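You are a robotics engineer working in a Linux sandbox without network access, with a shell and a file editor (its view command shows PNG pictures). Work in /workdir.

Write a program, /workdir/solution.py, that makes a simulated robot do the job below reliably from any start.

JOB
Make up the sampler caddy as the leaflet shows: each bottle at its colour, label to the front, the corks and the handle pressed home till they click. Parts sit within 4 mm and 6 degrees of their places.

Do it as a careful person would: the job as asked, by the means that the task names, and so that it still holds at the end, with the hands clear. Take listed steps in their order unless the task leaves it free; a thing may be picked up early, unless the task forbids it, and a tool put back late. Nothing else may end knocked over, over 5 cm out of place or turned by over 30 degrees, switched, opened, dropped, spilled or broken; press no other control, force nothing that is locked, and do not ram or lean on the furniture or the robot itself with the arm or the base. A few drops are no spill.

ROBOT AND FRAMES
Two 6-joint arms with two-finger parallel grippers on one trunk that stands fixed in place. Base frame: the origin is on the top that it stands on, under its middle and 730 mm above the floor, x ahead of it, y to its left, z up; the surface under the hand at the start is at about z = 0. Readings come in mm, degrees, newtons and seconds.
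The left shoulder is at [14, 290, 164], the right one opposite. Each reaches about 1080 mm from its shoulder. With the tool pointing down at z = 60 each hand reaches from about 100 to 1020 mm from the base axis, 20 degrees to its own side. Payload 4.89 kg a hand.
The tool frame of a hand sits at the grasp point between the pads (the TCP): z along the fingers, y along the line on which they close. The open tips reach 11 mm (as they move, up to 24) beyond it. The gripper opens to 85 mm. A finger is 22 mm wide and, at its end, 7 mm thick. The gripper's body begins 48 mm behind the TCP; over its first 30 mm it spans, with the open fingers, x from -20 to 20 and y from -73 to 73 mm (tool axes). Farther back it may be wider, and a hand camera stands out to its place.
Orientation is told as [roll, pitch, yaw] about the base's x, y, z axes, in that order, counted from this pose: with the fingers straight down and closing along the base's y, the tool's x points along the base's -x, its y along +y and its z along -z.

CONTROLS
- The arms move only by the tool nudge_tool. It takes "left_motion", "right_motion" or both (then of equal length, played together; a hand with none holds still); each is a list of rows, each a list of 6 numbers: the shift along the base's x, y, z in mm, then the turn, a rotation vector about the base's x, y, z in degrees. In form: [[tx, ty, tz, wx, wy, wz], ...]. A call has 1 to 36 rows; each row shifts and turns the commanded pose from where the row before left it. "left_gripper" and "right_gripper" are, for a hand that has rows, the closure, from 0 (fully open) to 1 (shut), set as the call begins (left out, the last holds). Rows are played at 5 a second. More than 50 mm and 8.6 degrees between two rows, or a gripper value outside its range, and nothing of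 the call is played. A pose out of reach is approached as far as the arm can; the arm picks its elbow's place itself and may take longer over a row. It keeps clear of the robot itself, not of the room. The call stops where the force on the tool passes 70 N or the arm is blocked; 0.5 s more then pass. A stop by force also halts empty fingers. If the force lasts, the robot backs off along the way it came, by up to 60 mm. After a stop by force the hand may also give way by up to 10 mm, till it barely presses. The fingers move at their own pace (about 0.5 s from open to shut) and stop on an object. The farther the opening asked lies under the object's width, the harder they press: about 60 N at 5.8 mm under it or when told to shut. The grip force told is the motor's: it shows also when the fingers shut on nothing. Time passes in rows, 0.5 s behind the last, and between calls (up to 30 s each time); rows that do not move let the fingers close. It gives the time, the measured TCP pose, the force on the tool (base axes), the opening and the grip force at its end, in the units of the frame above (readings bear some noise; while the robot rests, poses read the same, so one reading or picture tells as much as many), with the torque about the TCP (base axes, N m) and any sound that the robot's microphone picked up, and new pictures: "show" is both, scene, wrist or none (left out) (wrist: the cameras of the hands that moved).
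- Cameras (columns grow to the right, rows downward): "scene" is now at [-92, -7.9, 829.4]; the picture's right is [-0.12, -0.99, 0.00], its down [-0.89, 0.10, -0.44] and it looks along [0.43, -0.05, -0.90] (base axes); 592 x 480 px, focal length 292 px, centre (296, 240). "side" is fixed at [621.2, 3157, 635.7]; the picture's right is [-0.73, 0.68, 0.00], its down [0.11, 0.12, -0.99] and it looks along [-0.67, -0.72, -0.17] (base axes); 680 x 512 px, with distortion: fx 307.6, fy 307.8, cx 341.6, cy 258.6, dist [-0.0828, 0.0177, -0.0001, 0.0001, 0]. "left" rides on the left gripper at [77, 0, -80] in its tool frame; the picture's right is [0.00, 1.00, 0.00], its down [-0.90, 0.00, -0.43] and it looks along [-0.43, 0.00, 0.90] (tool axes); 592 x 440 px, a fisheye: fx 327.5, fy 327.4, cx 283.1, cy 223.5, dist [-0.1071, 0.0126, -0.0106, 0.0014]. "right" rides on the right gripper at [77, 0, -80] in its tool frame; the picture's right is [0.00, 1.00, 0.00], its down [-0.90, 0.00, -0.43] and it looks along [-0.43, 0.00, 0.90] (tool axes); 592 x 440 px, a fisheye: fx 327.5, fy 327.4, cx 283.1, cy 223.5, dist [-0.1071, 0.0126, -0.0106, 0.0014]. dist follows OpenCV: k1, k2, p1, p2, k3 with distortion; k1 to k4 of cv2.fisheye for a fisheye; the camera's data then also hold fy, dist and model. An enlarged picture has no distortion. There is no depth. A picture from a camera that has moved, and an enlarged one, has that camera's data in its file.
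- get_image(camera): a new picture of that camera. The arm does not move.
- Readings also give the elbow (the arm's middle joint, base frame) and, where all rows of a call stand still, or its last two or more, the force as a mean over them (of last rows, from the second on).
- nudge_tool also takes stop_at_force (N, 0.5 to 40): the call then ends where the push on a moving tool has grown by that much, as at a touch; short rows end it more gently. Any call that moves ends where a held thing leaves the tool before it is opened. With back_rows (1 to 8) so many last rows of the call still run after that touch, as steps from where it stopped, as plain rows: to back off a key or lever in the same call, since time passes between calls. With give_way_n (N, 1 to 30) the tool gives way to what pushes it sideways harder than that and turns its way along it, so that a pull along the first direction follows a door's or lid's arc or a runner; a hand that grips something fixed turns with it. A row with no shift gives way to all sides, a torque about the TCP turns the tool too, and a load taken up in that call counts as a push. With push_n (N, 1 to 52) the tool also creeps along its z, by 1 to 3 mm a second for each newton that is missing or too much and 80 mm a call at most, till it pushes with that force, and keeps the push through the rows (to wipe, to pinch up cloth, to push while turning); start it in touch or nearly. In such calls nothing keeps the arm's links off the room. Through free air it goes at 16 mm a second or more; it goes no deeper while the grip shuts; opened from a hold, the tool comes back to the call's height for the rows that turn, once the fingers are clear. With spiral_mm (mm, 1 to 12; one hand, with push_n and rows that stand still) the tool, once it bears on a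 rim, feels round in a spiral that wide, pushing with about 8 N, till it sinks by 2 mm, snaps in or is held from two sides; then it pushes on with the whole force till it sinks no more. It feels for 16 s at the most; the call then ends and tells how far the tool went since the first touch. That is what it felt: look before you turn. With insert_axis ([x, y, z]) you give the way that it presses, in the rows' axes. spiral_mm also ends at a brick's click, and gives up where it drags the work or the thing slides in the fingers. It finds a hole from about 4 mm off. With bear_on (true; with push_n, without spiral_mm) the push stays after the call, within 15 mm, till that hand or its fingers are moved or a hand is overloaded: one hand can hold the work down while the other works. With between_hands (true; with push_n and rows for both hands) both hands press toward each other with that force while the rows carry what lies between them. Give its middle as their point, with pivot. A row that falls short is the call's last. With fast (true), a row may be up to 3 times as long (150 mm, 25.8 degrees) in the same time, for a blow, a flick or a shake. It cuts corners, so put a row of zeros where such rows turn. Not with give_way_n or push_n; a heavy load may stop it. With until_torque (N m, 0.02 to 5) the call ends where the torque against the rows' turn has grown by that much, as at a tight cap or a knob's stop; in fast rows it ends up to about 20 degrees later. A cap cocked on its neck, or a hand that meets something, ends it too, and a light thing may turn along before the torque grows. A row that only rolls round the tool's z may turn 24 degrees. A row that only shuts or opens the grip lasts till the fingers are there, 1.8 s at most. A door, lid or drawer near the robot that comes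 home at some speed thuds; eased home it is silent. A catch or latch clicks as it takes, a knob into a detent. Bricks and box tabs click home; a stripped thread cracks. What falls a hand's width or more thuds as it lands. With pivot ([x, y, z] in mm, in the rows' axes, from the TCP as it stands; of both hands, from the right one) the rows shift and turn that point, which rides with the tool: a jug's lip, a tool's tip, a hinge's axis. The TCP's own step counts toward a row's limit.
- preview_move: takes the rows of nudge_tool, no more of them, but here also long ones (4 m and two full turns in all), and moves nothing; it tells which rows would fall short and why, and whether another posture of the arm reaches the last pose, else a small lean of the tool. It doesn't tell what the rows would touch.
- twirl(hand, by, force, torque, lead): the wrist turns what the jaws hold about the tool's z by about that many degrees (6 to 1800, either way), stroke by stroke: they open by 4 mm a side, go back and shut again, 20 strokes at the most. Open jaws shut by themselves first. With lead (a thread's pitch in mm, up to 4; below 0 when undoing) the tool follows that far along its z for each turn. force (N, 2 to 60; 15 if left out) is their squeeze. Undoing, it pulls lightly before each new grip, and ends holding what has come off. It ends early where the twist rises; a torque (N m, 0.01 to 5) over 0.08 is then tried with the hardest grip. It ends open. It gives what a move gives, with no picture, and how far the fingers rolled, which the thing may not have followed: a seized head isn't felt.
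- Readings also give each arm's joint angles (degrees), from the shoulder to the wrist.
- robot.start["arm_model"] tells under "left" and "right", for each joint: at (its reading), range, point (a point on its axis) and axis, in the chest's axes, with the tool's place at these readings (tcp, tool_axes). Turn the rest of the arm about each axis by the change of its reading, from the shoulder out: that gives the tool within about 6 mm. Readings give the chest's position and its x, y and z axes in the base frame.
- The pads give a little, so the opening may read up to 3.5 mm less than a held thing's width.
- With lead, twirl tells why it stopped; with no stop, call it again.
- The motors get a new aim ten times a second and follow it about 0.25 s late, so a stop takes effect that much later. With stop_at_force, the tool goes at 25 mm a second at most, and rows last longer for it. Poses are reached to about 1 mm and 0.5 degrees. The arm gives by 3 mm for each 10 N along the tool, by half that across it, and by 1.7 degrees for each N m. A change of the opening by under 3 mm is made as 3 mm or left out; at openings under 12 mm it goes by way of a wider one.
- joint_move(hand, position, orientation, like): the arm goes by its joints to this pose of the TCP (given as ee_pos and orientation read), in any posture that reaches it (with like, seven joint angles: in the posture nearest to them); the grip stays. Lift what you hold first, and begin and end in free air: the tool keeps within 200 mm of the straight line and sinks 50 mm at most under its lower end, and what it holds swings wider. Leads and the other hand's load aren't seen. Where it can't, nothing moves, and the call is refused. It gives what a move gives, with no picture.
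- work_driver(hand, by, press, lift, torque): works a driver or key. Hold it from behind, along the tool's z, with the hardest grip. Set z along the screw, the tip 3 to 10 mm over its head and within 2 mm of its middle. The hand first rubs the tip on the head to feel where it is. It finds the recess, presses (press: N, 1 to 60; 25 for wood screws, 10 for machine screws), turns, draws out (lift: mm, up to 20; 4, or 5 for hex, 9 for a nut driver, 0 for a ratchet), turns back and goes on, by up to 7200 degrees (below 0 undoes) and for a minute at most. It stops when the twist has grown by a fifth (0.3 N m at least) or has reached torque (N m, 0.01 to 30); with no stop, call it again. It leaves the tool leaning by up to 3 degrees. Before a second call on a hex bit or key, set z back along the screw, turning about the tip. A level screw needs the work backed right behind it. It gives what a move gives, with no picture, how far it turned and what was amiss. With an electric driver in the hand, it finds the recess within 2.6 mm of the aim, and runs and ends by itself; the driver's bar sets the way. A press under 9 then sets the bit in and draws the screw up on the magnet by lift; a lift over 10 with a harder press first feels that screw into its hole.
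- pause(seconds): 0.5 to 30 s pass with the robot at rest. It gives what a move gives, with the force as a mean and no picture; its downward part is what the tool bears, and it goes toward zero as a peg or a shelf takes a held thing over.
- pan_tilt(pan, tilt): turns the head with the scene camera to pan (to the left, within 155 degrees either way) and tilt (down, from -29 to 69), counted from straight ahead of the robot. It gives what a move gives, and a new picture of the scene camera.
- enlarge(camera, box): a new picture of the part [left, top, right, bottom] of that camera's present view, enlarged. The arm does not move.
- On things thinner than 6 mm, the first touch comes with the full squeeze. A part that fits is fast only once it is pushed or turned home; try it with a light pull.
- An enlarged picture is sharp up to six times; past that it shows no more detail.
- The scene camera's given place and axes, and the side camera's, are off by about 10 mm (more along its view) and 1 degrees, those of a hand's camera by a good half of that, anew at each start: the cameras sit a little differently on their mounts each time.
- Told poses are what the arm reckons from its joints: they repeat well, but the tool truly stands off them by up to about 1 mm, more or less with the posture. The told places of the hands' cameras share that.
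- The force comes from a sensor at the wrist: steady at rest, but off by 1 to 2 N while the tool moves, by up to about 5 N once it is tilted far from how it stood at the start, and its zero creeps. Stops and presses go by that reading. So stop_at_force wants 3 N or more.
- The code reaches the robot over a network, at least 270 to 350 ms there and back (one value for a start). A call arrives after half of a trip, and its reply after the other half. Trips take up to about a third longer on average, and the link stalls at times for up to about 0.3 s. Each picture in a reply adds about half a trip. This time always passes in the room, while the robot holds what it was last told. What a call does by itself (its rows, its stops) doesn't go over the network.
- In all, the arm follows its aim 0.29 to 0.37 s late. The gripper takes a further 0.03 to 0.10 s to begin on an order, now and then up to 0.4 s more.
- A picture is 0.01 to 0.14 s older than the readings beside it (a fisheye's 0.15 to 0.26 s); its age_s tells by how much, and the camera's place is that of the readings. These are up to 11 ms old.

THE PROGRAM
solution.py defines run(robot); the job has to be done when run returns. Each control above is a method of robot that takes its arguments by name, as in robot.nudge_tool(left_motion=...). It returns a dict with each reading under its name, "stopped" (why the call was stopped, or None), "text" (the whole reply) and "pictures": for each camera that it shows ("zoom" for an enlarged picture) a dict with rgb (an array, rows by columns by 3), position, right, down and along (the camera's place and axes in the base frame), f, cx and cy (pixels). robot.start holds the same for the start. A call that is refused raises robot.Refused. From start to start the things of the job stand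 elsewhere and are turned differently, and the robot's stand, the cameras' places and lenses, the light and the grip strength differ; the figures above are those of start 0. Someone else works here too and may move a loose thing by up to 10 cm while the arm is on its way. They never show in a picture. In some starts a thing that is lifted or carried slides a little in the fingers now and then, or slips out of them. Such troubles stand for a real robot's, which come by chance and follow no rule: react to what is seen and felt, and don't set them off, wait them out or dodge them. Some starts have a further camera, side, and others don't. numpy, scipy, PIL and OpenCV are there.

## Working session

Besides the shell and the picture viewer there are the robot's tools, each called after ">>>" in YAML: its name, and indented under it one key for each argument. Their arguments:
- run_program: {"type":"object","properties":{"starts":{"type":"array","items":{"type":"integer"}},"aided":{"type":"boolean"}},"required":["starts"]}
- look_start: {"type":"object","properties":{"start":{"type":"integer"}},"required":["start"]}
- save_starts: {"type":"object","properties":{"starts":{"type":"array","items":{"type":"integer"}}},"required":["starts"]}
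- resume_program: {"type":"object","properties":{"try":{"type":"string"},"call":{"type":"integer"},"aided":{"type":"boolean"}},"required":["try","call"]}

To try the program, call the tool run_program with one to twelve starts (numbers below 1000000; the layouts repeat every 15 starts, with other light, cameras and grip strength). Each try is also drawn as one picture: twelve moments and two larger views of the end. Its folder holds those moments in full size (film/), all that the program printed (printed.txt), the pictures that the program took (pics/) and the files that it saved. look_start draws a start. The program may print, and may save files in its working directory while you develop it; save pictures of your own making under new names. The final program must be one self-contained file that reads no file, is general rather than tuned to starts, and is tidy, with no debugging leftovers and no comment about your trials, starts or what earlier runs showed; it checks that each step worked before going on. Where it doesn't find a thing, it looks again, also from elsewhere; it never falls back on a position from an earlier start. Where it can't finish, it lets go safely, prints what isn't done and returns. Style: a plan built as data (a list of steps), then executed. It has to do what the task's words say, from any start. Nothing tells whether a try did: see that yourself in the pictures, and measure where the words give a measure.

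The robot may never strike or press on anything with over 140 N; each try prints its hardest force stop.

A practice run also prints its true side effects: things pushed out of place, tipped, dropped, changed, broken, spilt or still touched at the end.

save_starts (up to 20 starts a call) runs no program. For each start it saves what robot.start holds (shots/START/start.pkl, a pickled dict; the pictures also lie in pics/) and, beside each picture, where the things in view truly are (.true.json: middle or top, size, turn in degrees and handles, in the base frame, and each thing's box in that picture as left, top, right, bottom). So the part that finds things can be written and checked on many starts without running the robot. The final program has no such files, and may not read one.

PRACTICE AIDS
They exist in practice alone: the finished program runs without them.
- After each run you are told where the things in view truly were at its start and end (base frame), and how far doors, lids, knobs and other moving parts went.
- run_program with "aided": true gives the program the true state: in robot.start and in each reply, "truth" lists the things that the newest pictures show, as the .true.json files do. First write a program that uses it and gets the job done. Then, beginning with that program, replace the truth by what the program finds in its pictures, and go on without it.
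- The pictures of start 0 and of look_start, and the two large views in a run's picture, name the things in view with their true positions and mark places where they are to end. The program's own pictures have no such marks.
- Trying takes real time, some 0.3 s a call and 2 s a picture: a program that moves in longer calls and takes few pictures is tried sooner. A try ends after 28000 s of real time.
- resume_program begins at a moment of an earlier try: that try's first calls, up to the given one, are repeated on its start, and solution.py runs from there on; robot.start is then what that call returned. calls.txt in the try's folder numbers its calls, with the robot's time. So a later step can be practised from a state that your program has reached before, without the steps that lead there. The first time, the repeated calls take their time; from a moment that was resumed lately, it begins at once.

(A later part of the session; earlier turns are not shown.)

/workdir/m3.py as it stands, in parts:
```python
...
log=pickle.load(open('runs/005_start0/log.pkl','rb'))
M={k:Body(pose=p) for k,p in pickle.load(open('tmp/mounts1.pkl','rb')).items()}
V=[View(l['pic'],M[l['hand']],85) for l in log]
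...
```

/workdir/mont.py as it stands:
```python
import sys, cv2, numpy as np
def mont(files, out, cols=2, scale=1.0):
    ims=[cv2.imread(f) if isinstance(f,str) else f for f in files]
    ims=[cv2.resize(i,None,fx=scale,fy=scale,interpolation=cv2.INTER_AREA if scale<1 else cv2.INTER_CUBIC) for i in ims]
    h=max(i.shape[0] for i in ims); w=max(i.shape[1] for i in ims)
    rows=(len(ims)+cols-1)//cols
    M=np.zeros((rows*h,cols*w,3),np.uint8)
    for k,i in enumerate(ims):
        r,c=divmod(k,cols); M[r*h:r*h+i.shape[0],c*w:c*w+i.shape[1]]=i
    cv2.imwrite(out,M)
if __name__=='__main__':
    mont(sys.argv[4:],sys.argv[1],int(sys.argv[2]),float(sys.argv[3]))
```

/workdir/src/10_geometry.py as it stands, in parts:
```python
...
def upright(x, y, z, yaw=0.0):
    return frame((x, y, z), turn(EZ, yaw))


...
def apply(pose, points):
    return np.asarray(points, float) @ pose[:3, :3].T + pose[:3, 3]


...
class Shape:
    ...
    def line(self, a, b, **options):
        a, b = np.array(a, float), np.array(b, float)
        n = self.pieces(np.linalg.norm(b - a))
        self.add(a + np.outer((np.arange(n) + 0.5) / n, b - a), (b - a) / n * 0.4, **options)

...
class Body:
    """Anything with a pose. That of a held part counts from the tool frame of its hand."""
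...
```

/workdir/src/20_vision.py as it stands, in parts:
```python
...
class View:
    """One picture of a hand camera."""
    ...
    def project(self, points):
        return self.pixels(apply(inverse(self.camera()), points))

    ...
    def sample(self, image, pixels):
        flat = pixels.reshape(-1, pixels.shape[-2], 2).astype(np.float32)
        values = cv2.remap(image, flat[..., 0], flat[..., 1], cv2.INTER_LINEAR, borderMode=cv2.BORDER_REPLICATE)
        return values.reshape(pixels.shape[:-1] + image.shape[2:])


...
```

>>> run_program:
  starts: [0]

```text
start 0: the program ran to its end; ended at 172 s after 78 calls; force stops 0; side effects: none; picture: runs/009_start0/film.png
truly, at the start (base frame, mm): sampler caddy middle [359.0, -109.0, 56.0], turned -66.0 degrees; caddy divider middle [246.0, -324.0, 37.0], turned -93.0 degrees; caddy divider middle [243.0, -384.0, 37.0], turned -93.0 degrees; caddy divider middle [240.0, -444.0, 37.0], turned -93.0 degrees; lemon sampler bottle middle [350.0, 147.0, 76.0], turned -91.0 degrees; melon sampler bottle middle [357.0, 289.0, 76.0], turned -99.0 degrees; pistachio sampler bottle middle [346.0, 75.0, 76.0], turned -87.0 degrees; aniseed sampler bottle middle [353.0, 218.0, 76.0], turned -95.0 degrees; neck yoke middle [326.0, -388.0, 19.0], turned -93.0 degrees; wood topped cork middle [245.0, 154.0, 23.0], turned -93.0 degrees; wood topped cork middle [252.0, 289.0, 23.0], turned -93.0 degrees; wood topped cork middle [241.0, 86.0, 23.0], turned -93.0 degrees; wood topped cork middle [248.0, 222.0, 23.0], turned -93.0 degrees; caddy handle middle [408.0, -392.0, 61.0], turned -93.0 degrees; sampler leaflet middle [581.0, -79.0, 133.0], turned -92.0 degrees; lemon print tea towel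 middle [573.0, 284.0, 18.0], its own corners [[666.0, 299.0, 1.0], [541.0, 397.0, 1.0], [508.0, 147.0, 1.0], [712.0, 265.0, 1.0]], 31% lying open
truly, at the end (base frame, mm): sampler caddy middle [359.0, -109.0, 56.0], turned -66.0 degrees; caddy divider middle [246.0, -324.0, 37.0], turned -93.0 degrees; caddy divider middle [243.0, -384.0, 37.0], turned -93.0 degrees; caddy divider middle [240.0, -444.0, 37.0], turned -93.0 degrees; lemon sampler bottle middle [350.0, 147.0, 76.0], turned -91.0 degrees; melon sampler bottle middle [357.0, 289.0, 76.0], turned -99.0 degrees; pistachio sampler bottle middle [346.0, 75.0, 76.0], turned -87.0 degrees; aniseed sampler bottle middle [353.0, 218.0, 76.0], turned -95.0 degrees; neck yoke middle [326.0, -388.0, 19.0], turned -93.0 degrees; wood topped cork middle [245.0, 153.0, 23.0], turned -93.0 degrees; wood topped cork middle [252.0, 289.0, 23.0], turned -93.0 degrees; wood topped cork middle [241.0, 86.0, 23.0], turned -93.0 degrees; wood topped cork middle [248.0, 222.0, 23.0], turned -93.0 degrees; caddy handle middle [408.0, -392.0, 61.0], turned -93.0 degrees; yoke board middle [318.0, -388.0, 14.0], turned -93.0 degrees; bottle board middle [307.0, 184.0, 12.0], turned -93.0 degrees
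82.7
left go [380.2  99.6 299.4] err [-0.1  0.   0. ] ang [ 0.1 -0.1 -0.1] f [-1.7  0.1 -0.5] w 28.1 t 86.6
left go [380.1  99.6 299.4] err [-0.1 -0.1 -0.1] ang [-0.  -0.3  0.2] f [-1.2  0.   0.2] w 28.1 t 91.6
left go [244.5 153.5 300. ] err [-0.1  0.8  0.2] ang [ 0.22  0.03 -0.2 ] f [ 0.  -0.3  0.1] w 28.1 t 98.3
left go [244.5 153.5  89. ] err [-0.2  0.1  0.2] ang [0. 0. 0.] f [-0.9 -0.5  1.2] w 28.1 t 101.5
stopped stopped in row 10 (left hand): the force on the tool changed by as much as was asked; the commanded pose now lies on the row's line, as far along as the tool got
left go [244.5 153.5  46. ] err [ 0.4 -0.2  3.5] ang [0. 0. 0.] f [-0.3 -0.4  1.6] w 28.1 t 104.6
left go [244.5 153.5 300. ] err [ 0.4 -0.7  0. ] ang [0. 0. 0.] f [-1.2  0.2  0. ] w 49.5 t 109.4
right go [ 470 -330  372] err [ 0.2 -0.1  0. ] ang [-0.1 -0.3  0. ] f [-0.4  0.4 -0.7] w 85.0 t 114.2
left go [420 170 300] err [-0.3  0.2 -0.4] ang [-0.    0.05 -0.09] f [-1.  -0.8  0.9] w 49.5 t 118.6
right go [ 408 -393  300] err [ 1.4  0.  -0.8] ang [-0.4   0.02 -0.1 ] f [ 0.   0.2 -0.2] w 45.2 t 122.7
right go [ 408 -393  140] err [-0.6  0.1  0. ] ang [0. 0. 0.] f [ 0.   0.4 -0.2] w 45.2 t 125.5
right go [ 408 -393  115] err [-0.4  0.   0.7] ang [0. 0. 0.] f [-0.3  0.4  0.1] w 45.2 t 128.3
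grip 19.5 60.2 [-1.4 -0.4  3. ]
right go [ 408 -393  155] err [-0.4  0.2 -0.9] ang [0.01 0.1  0.  ] f [ 0.  -0.2 -1.9] w 19.5 t 133.3
right go [ 408 -393  300] err [ 0.5  0.3 -0.1] ang [0. 0. 0.] f [ 0.   0.1 -1.5] w 19.5 t 136.2
19.5
right go [ 420 -100  330] err [0.2 0.1 0.1] ang [0.01 0.1  0.  ] f [ 0.1 -0.2 -1.5] w 19.5 t 139.8
right go [ 420 -150  330] err [ 0.2  0.3 -0.2] ang [ 0.11  0.09 -0.  ] f [-0.4  0.8 -1.1] w 19.5 t 146.2
right go [ 320 -100  330] err [ 0.5 -0.4  0.2] ang [ 0.2 -0.2 -0.1] f [ 0.6  0.  -1.2] w 19.5 t 152.3
right go [ 420 -200  330] err [-1.   0.3  0.4] ang [-0.14 -0.14  0.4 ] f [-0.8  0.6 -1.4] w 19.5 t 158.1
right go [ 408 -393  300] err [ 0.1 -0.4 -0.3] ang [ 0.19 -0.11  0.  ] f [ 0.   0.4 -1.2] w 19.5 t 161.4
right go [ 408 -393  155] err [0.3 0.2 0.2] ang [ 0.  -0.   0.1] f [-0.2  0.  -1.2] w 19.5 t 164.2
stopped stopped in row 10 (right hand): the force on the tool changed by as much as was asked; the commanded pose now lies on the row's line, as far along as the tool got
right go [ 408 -393  112] err [0.6 0.4 4. ] ang [-0.3   0.02 -0.1 ] f [-1.1  0.2  1.3] w 19.5 t 167.4
right go [ 408 -393  300] err [-0.4 -0.4  0.1] ang [0. 0. 0.] f [-0.1 -0.2 -1. ] w 45.2 t 171.9
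```

```bash
cd /workdir; D=$(ls -d runs/* | tail -1); grep -n -A1 "stopped\|grip" $D/printed.txt | cut -c1-170; python3 - <<EOF
import pickle,cv2
from mont import mont
log=pickle.load(open('$D/log.pkl','rb'))
print([(i,l['hand'][0],l['tag']) for i,l in enumerate(log)])
g=lambda tags:[cv2.cvtColor(l['pic']['rgb'],cv2.COLOR_RGB2BGR) for l in log if l['tag'] in tags]
mont(g(['sideb'])[:4]+g(['ownb'])[:2],'tmp/a.png',3); mont(g(['sidec'])[:1]+g(['ownc'])+g(['sideh'])[1:]+g(['ownh']),'tmp/b.png',3)
EOF
```

```text
5:grip 20.7 59.8 [-0.9  0.   1.7]
6-left go [349.5 147.  179. ] err [ 0.   0.4 -0.5] ang [0. 0. 0.] f [-0.5  0.  -2.3] w 20.7 t 16.7
--
16:stopped stopped in row 11 (left hand): the force on the tool changed by as much as was asked; the commanded pose now lies on the row's line, as far along as the tool g
17-left go [349.5 147.  136. ] err [ 0.3 -0.3  3.2] ang [0. 0. 0.] f [-1.5 -0.9 -1.7] w 20.7 t 59.0
--
22:grip 28.1 59.9 [-0.7  0.3  0.9]
23-left go [244.5 153.5  89. ] err [-0.4  0.2 -0.9] ang [0. 0. 0.] f [-0.8  0.1 -0.1] w 28.1 t 76.8
--
31:stopped stopped in row 10 (left hand): the force on the tool changed by as much as was asked; the commanded pose now lies on the row's line, as far along as the tool g
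32-left go [244.5 153.5  46. ] err [ 0.4 -0.2  3.5] ang [0. 0. 0.] f [-0.3 -0.4  1.6] w 28.1 t 104.6
--
39:grip 19.5 60.2 [-1.4 -0.4  3. ]
40-right go [ 408 -393  155] err [-0.4  0.2 -0.9] ang [0.01 0.1  0.  ] f [ 0.  -0.2 -1.9] w 19.5 t 133.3
--
49:stopped stopped in row 10 (right hand): the force on the tool changed by as much as was asked; the commanded pose now lies on the row's line, as far along as the tool 
50-right go [ 408 -393  112] err [0.6 0.4 4. ] ang [-0.3   0.02 -0.1 ] f [-1.1  0.2  1.3] w 19.5 t 167.4
[(0, 'l', 'ownb'), (1, 'l', 'ownb'), (2, 'l', 'ownb'), (3, 'l', 'ownb'), (4, 'l', 'ownb'), (5, 'l', 'ownc'), (6, 'l', 'sideh'), (7, 'l', 'sideh'), (8, 'l', 'sideh'), (9, 'l', 'sideh'), (10, 'r', 'sideb'), (11, 'r', 'sideb'), (12, 'r', 'sideb'), (13, 'r', 'sideb'), (14, 'r', 'sideb'), (15, 'r', 'sideb'), (16, 'r', 'sidec'), (17, 'r', 'sidec'), (18, 'r', 'ownh')]
```

View /workdir/tmp/a.png

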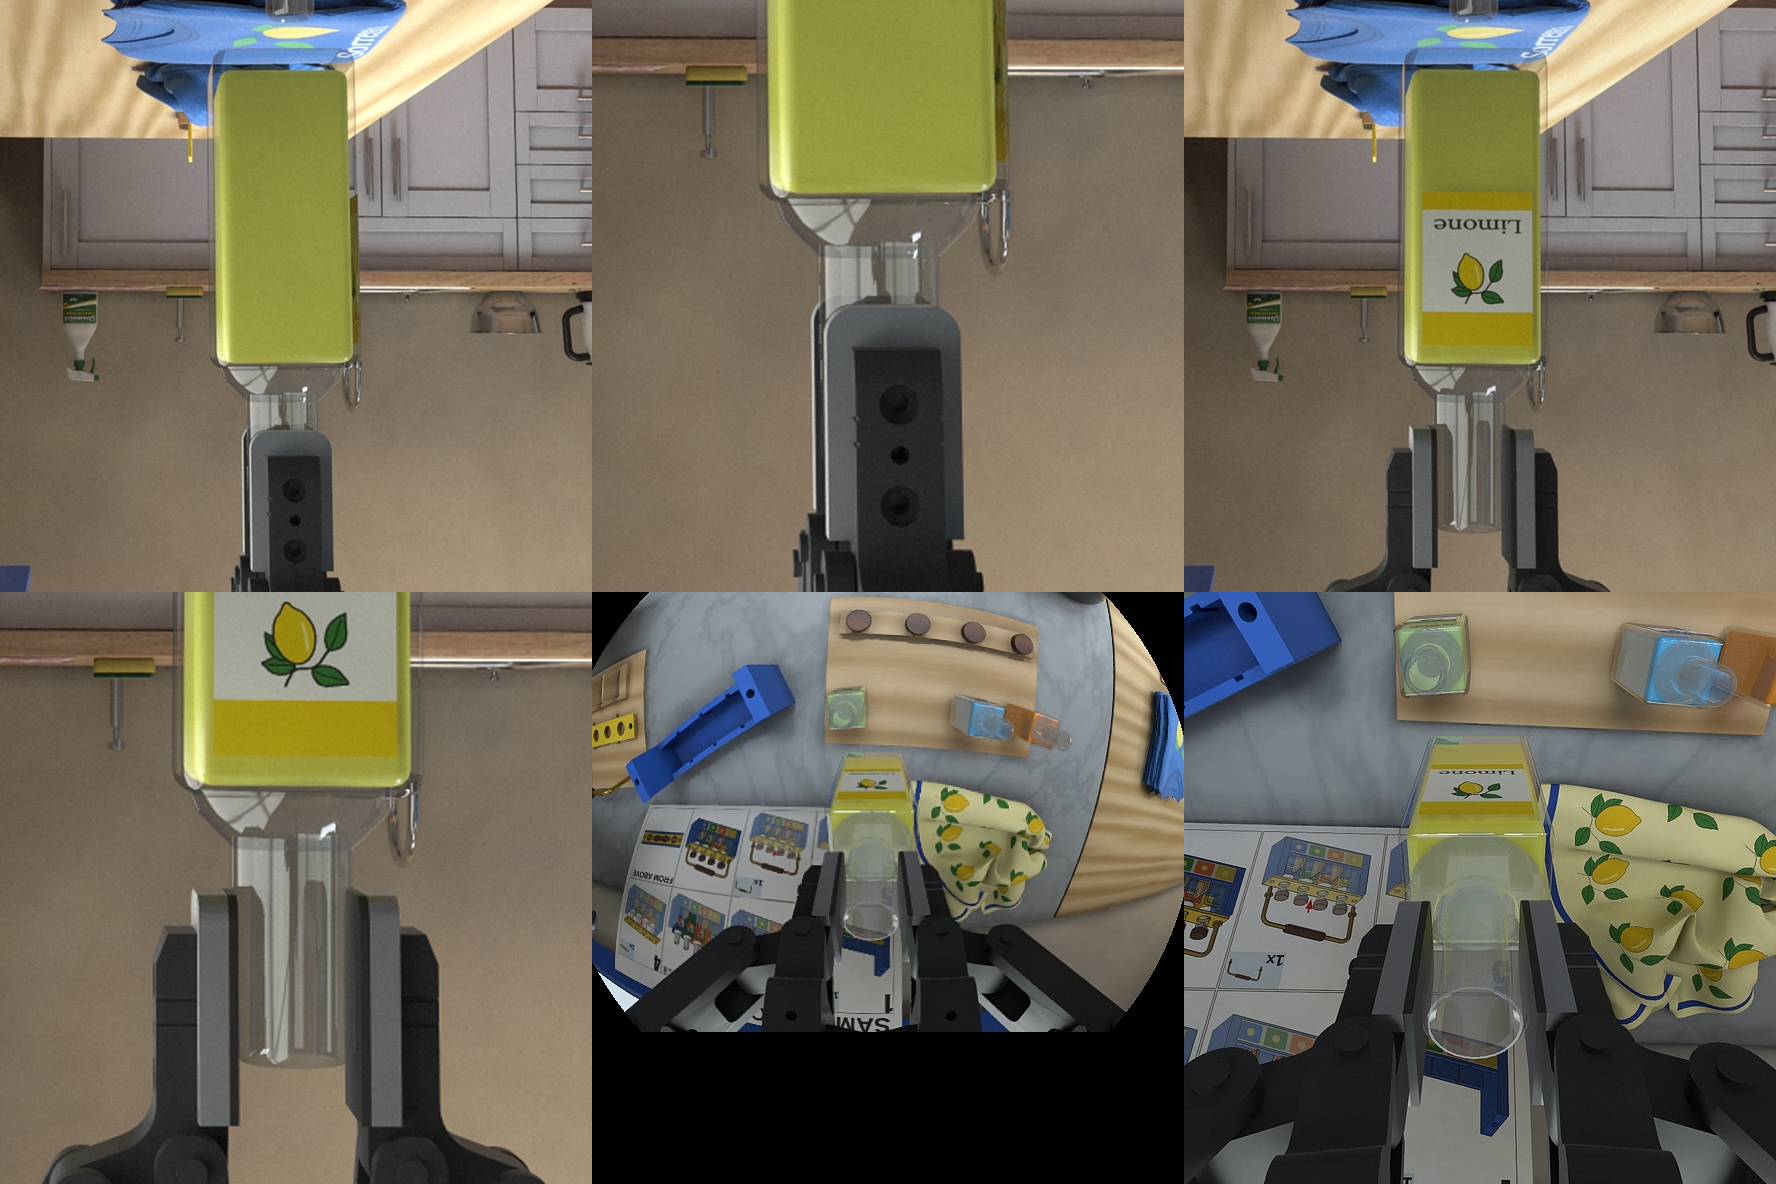

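View /workdir/tmp/b.png

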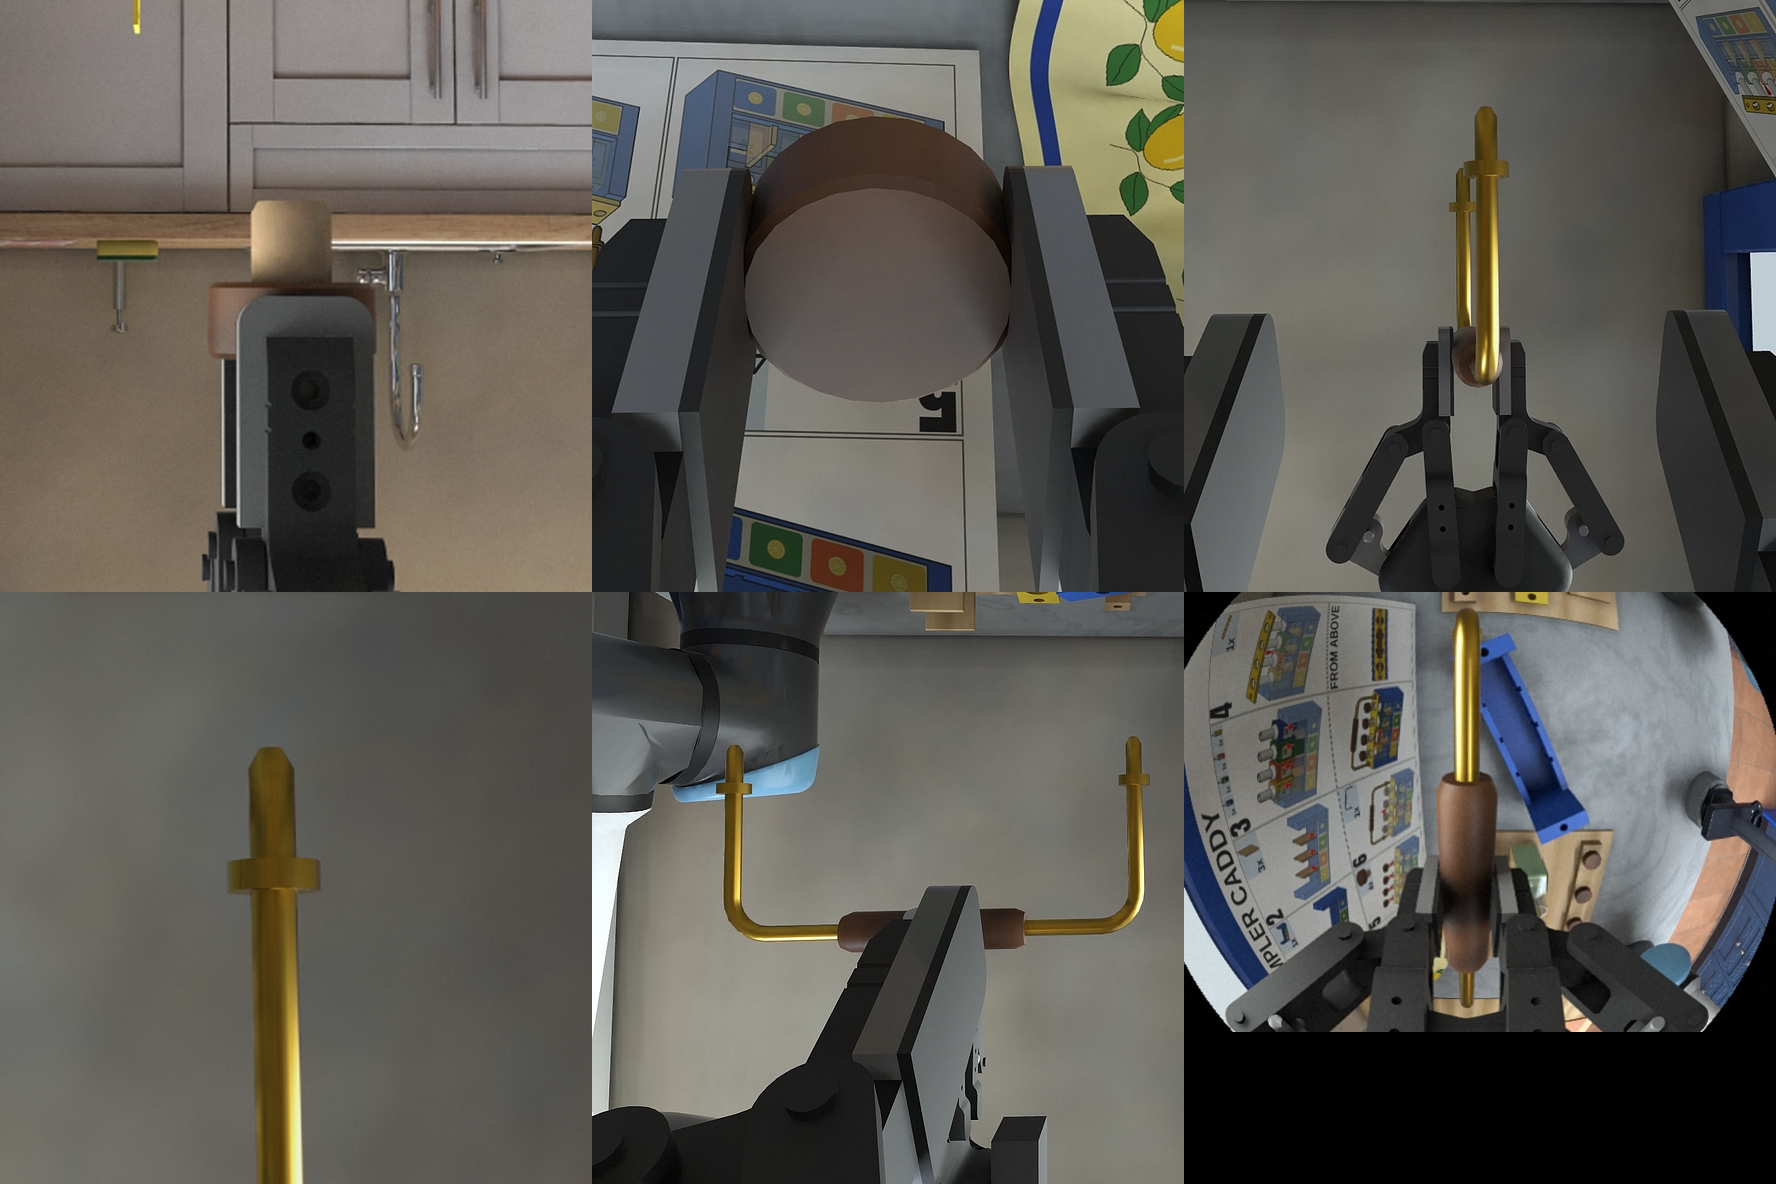

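```bash
cd /workdir; cat > m4.py <<'EOF'
from dev import *
log=pickle.load(open('runs/009_start0/log.pkl','rb'))
M={k:Body(pose=p) for k,p in pickle.load(open('tmp/mounts1.pkl','rb')).items()}
V=[View(l['pic'],M[l['hand']],l['w']) for l in log]
def rect(v,T,y,xr,zr,k=8,plane='xz'):
    a,b=np.meshgrid(np.arange(xr[0],xr[1],1/k),np.arange(zr[1],zr[0],-1/k))
    P=np.dstack([a,y+0*a,b]) if plane=='xz' else np.dstack([a,b,y+0*a])
    im=cv2.cvtColor(v.sample(v.rgb,v.project(apply(T,P))),cv2.COLOR_RGB2BGR)
    for x in range(xr[0],xr[1]):
        L=14 if x%5==0 else 5; cv2.line(im,((x-xr[0])*k,0),((x-xr[0])*k,L),(0,0,255)); 
        if x%10==0: cv2.putText(im,str(x),((x-xr[0])*k-8,28),0,.4,(0,0,255))
    for z in range(zr[0],zr[1]):
        L=14 if z%5==0 else 5; cv2.line(im,(0,(zr[1]-z)*k),(L,(zr[1]-z)*k),(0,0,255)); 
        if z%10==0: cv2.putText(im,str(z),(16,(zr[1]-z)*k+4),0,.4,(0,0,255))
    return im
p=log[3]['p']; T=upright(p[0],p[1],p[2]-131,0); print(p)
ims=[rect(V[12],T,-20,(-26,26),(-4,140),7),rect(V[12],T,-17,(-26,26),(-4,140),7),rect(V[12],T,0,(-26,26),(-4,140),7)]
p=log[5]['p']; ims.append(np.vstack([rect(V[17],upright(p[0],p[1],p[2]-12.7,0),0,(-18,18),(-32,4),10),rect(V[8],upright(420.5,-100.4,330.2-12.7,180),0,(-18,18),(-100,-60),10)]))
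mont(ims,'tmp/a.png',4)
EOF
python3 m4.py
```

```text
[380.1  99.6 330.3]
```

View /workdir/tmp/a.png

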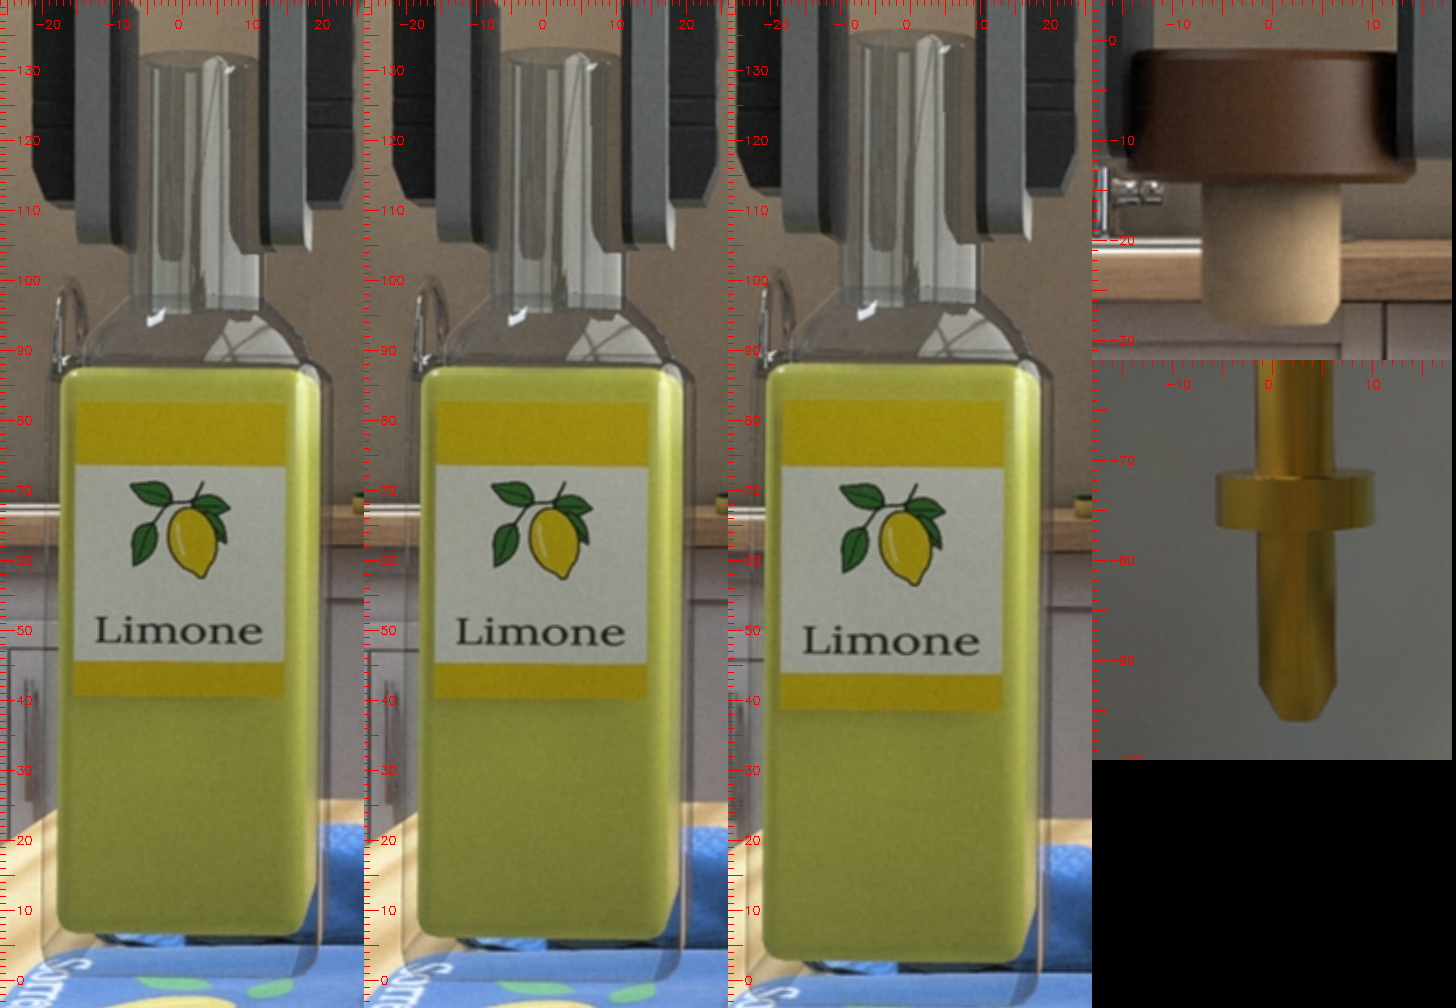

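```bash
cd /workdir && ls -la && wc -l src/*.py *.py
```

```text
total 72
drwxr-xr-x  9 agent agent 4096 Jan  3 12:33 .
drwxr-xr-x 22 root  root  4096 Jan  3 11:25 ..
drwxr-xr-x  2 agent agent 4096 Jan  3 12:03 __pycache__
-rw-r--r--  1 agent agent 2965 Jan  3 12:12 dev.py
-rw-r--r--  1 agent agent 3614 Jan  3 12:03 kit.py
-rw-r--r--  1 agent agent 2253 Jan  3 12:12 m1.py
-rw-r--r--  1 agent agent 1172 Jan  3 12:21 m2.py
-rw-r--r--  1 agent agent 3043 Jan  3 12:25 m3.py
-rw-r--r--  1 agent agent 1254 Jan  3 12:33 m4.py
-rw-r--r--  1 agent agent  622 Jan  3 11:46 mont.py
drwxr-xr-x  2 agent agent 4096 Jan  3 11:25 pics
drwxr-xr-x 10 agent agent 4096 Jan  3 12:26 runs
drwxr-xr-x 17 agent agent 4096 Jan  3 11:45 shots
-rw-r--r--  1 agent agent 1859 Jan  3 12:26 solution.py
drwxr-xr-x  2 agent agent 4096 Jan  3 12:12 src
drwxr-xr-x  3 agent agent 4096 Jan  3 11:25 start0
drwxr-xr-x  2 agent agent 4096 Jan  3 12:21 tmp
  155 src/10_geometry.py
  221 src/20_vision.py
   51 dev.py
   62 kit.py
   35 m1.py
   15 m2.py
   42 m3.py
   19 m4.py
   12 mont.py
   27 solution.py
  639 total
```

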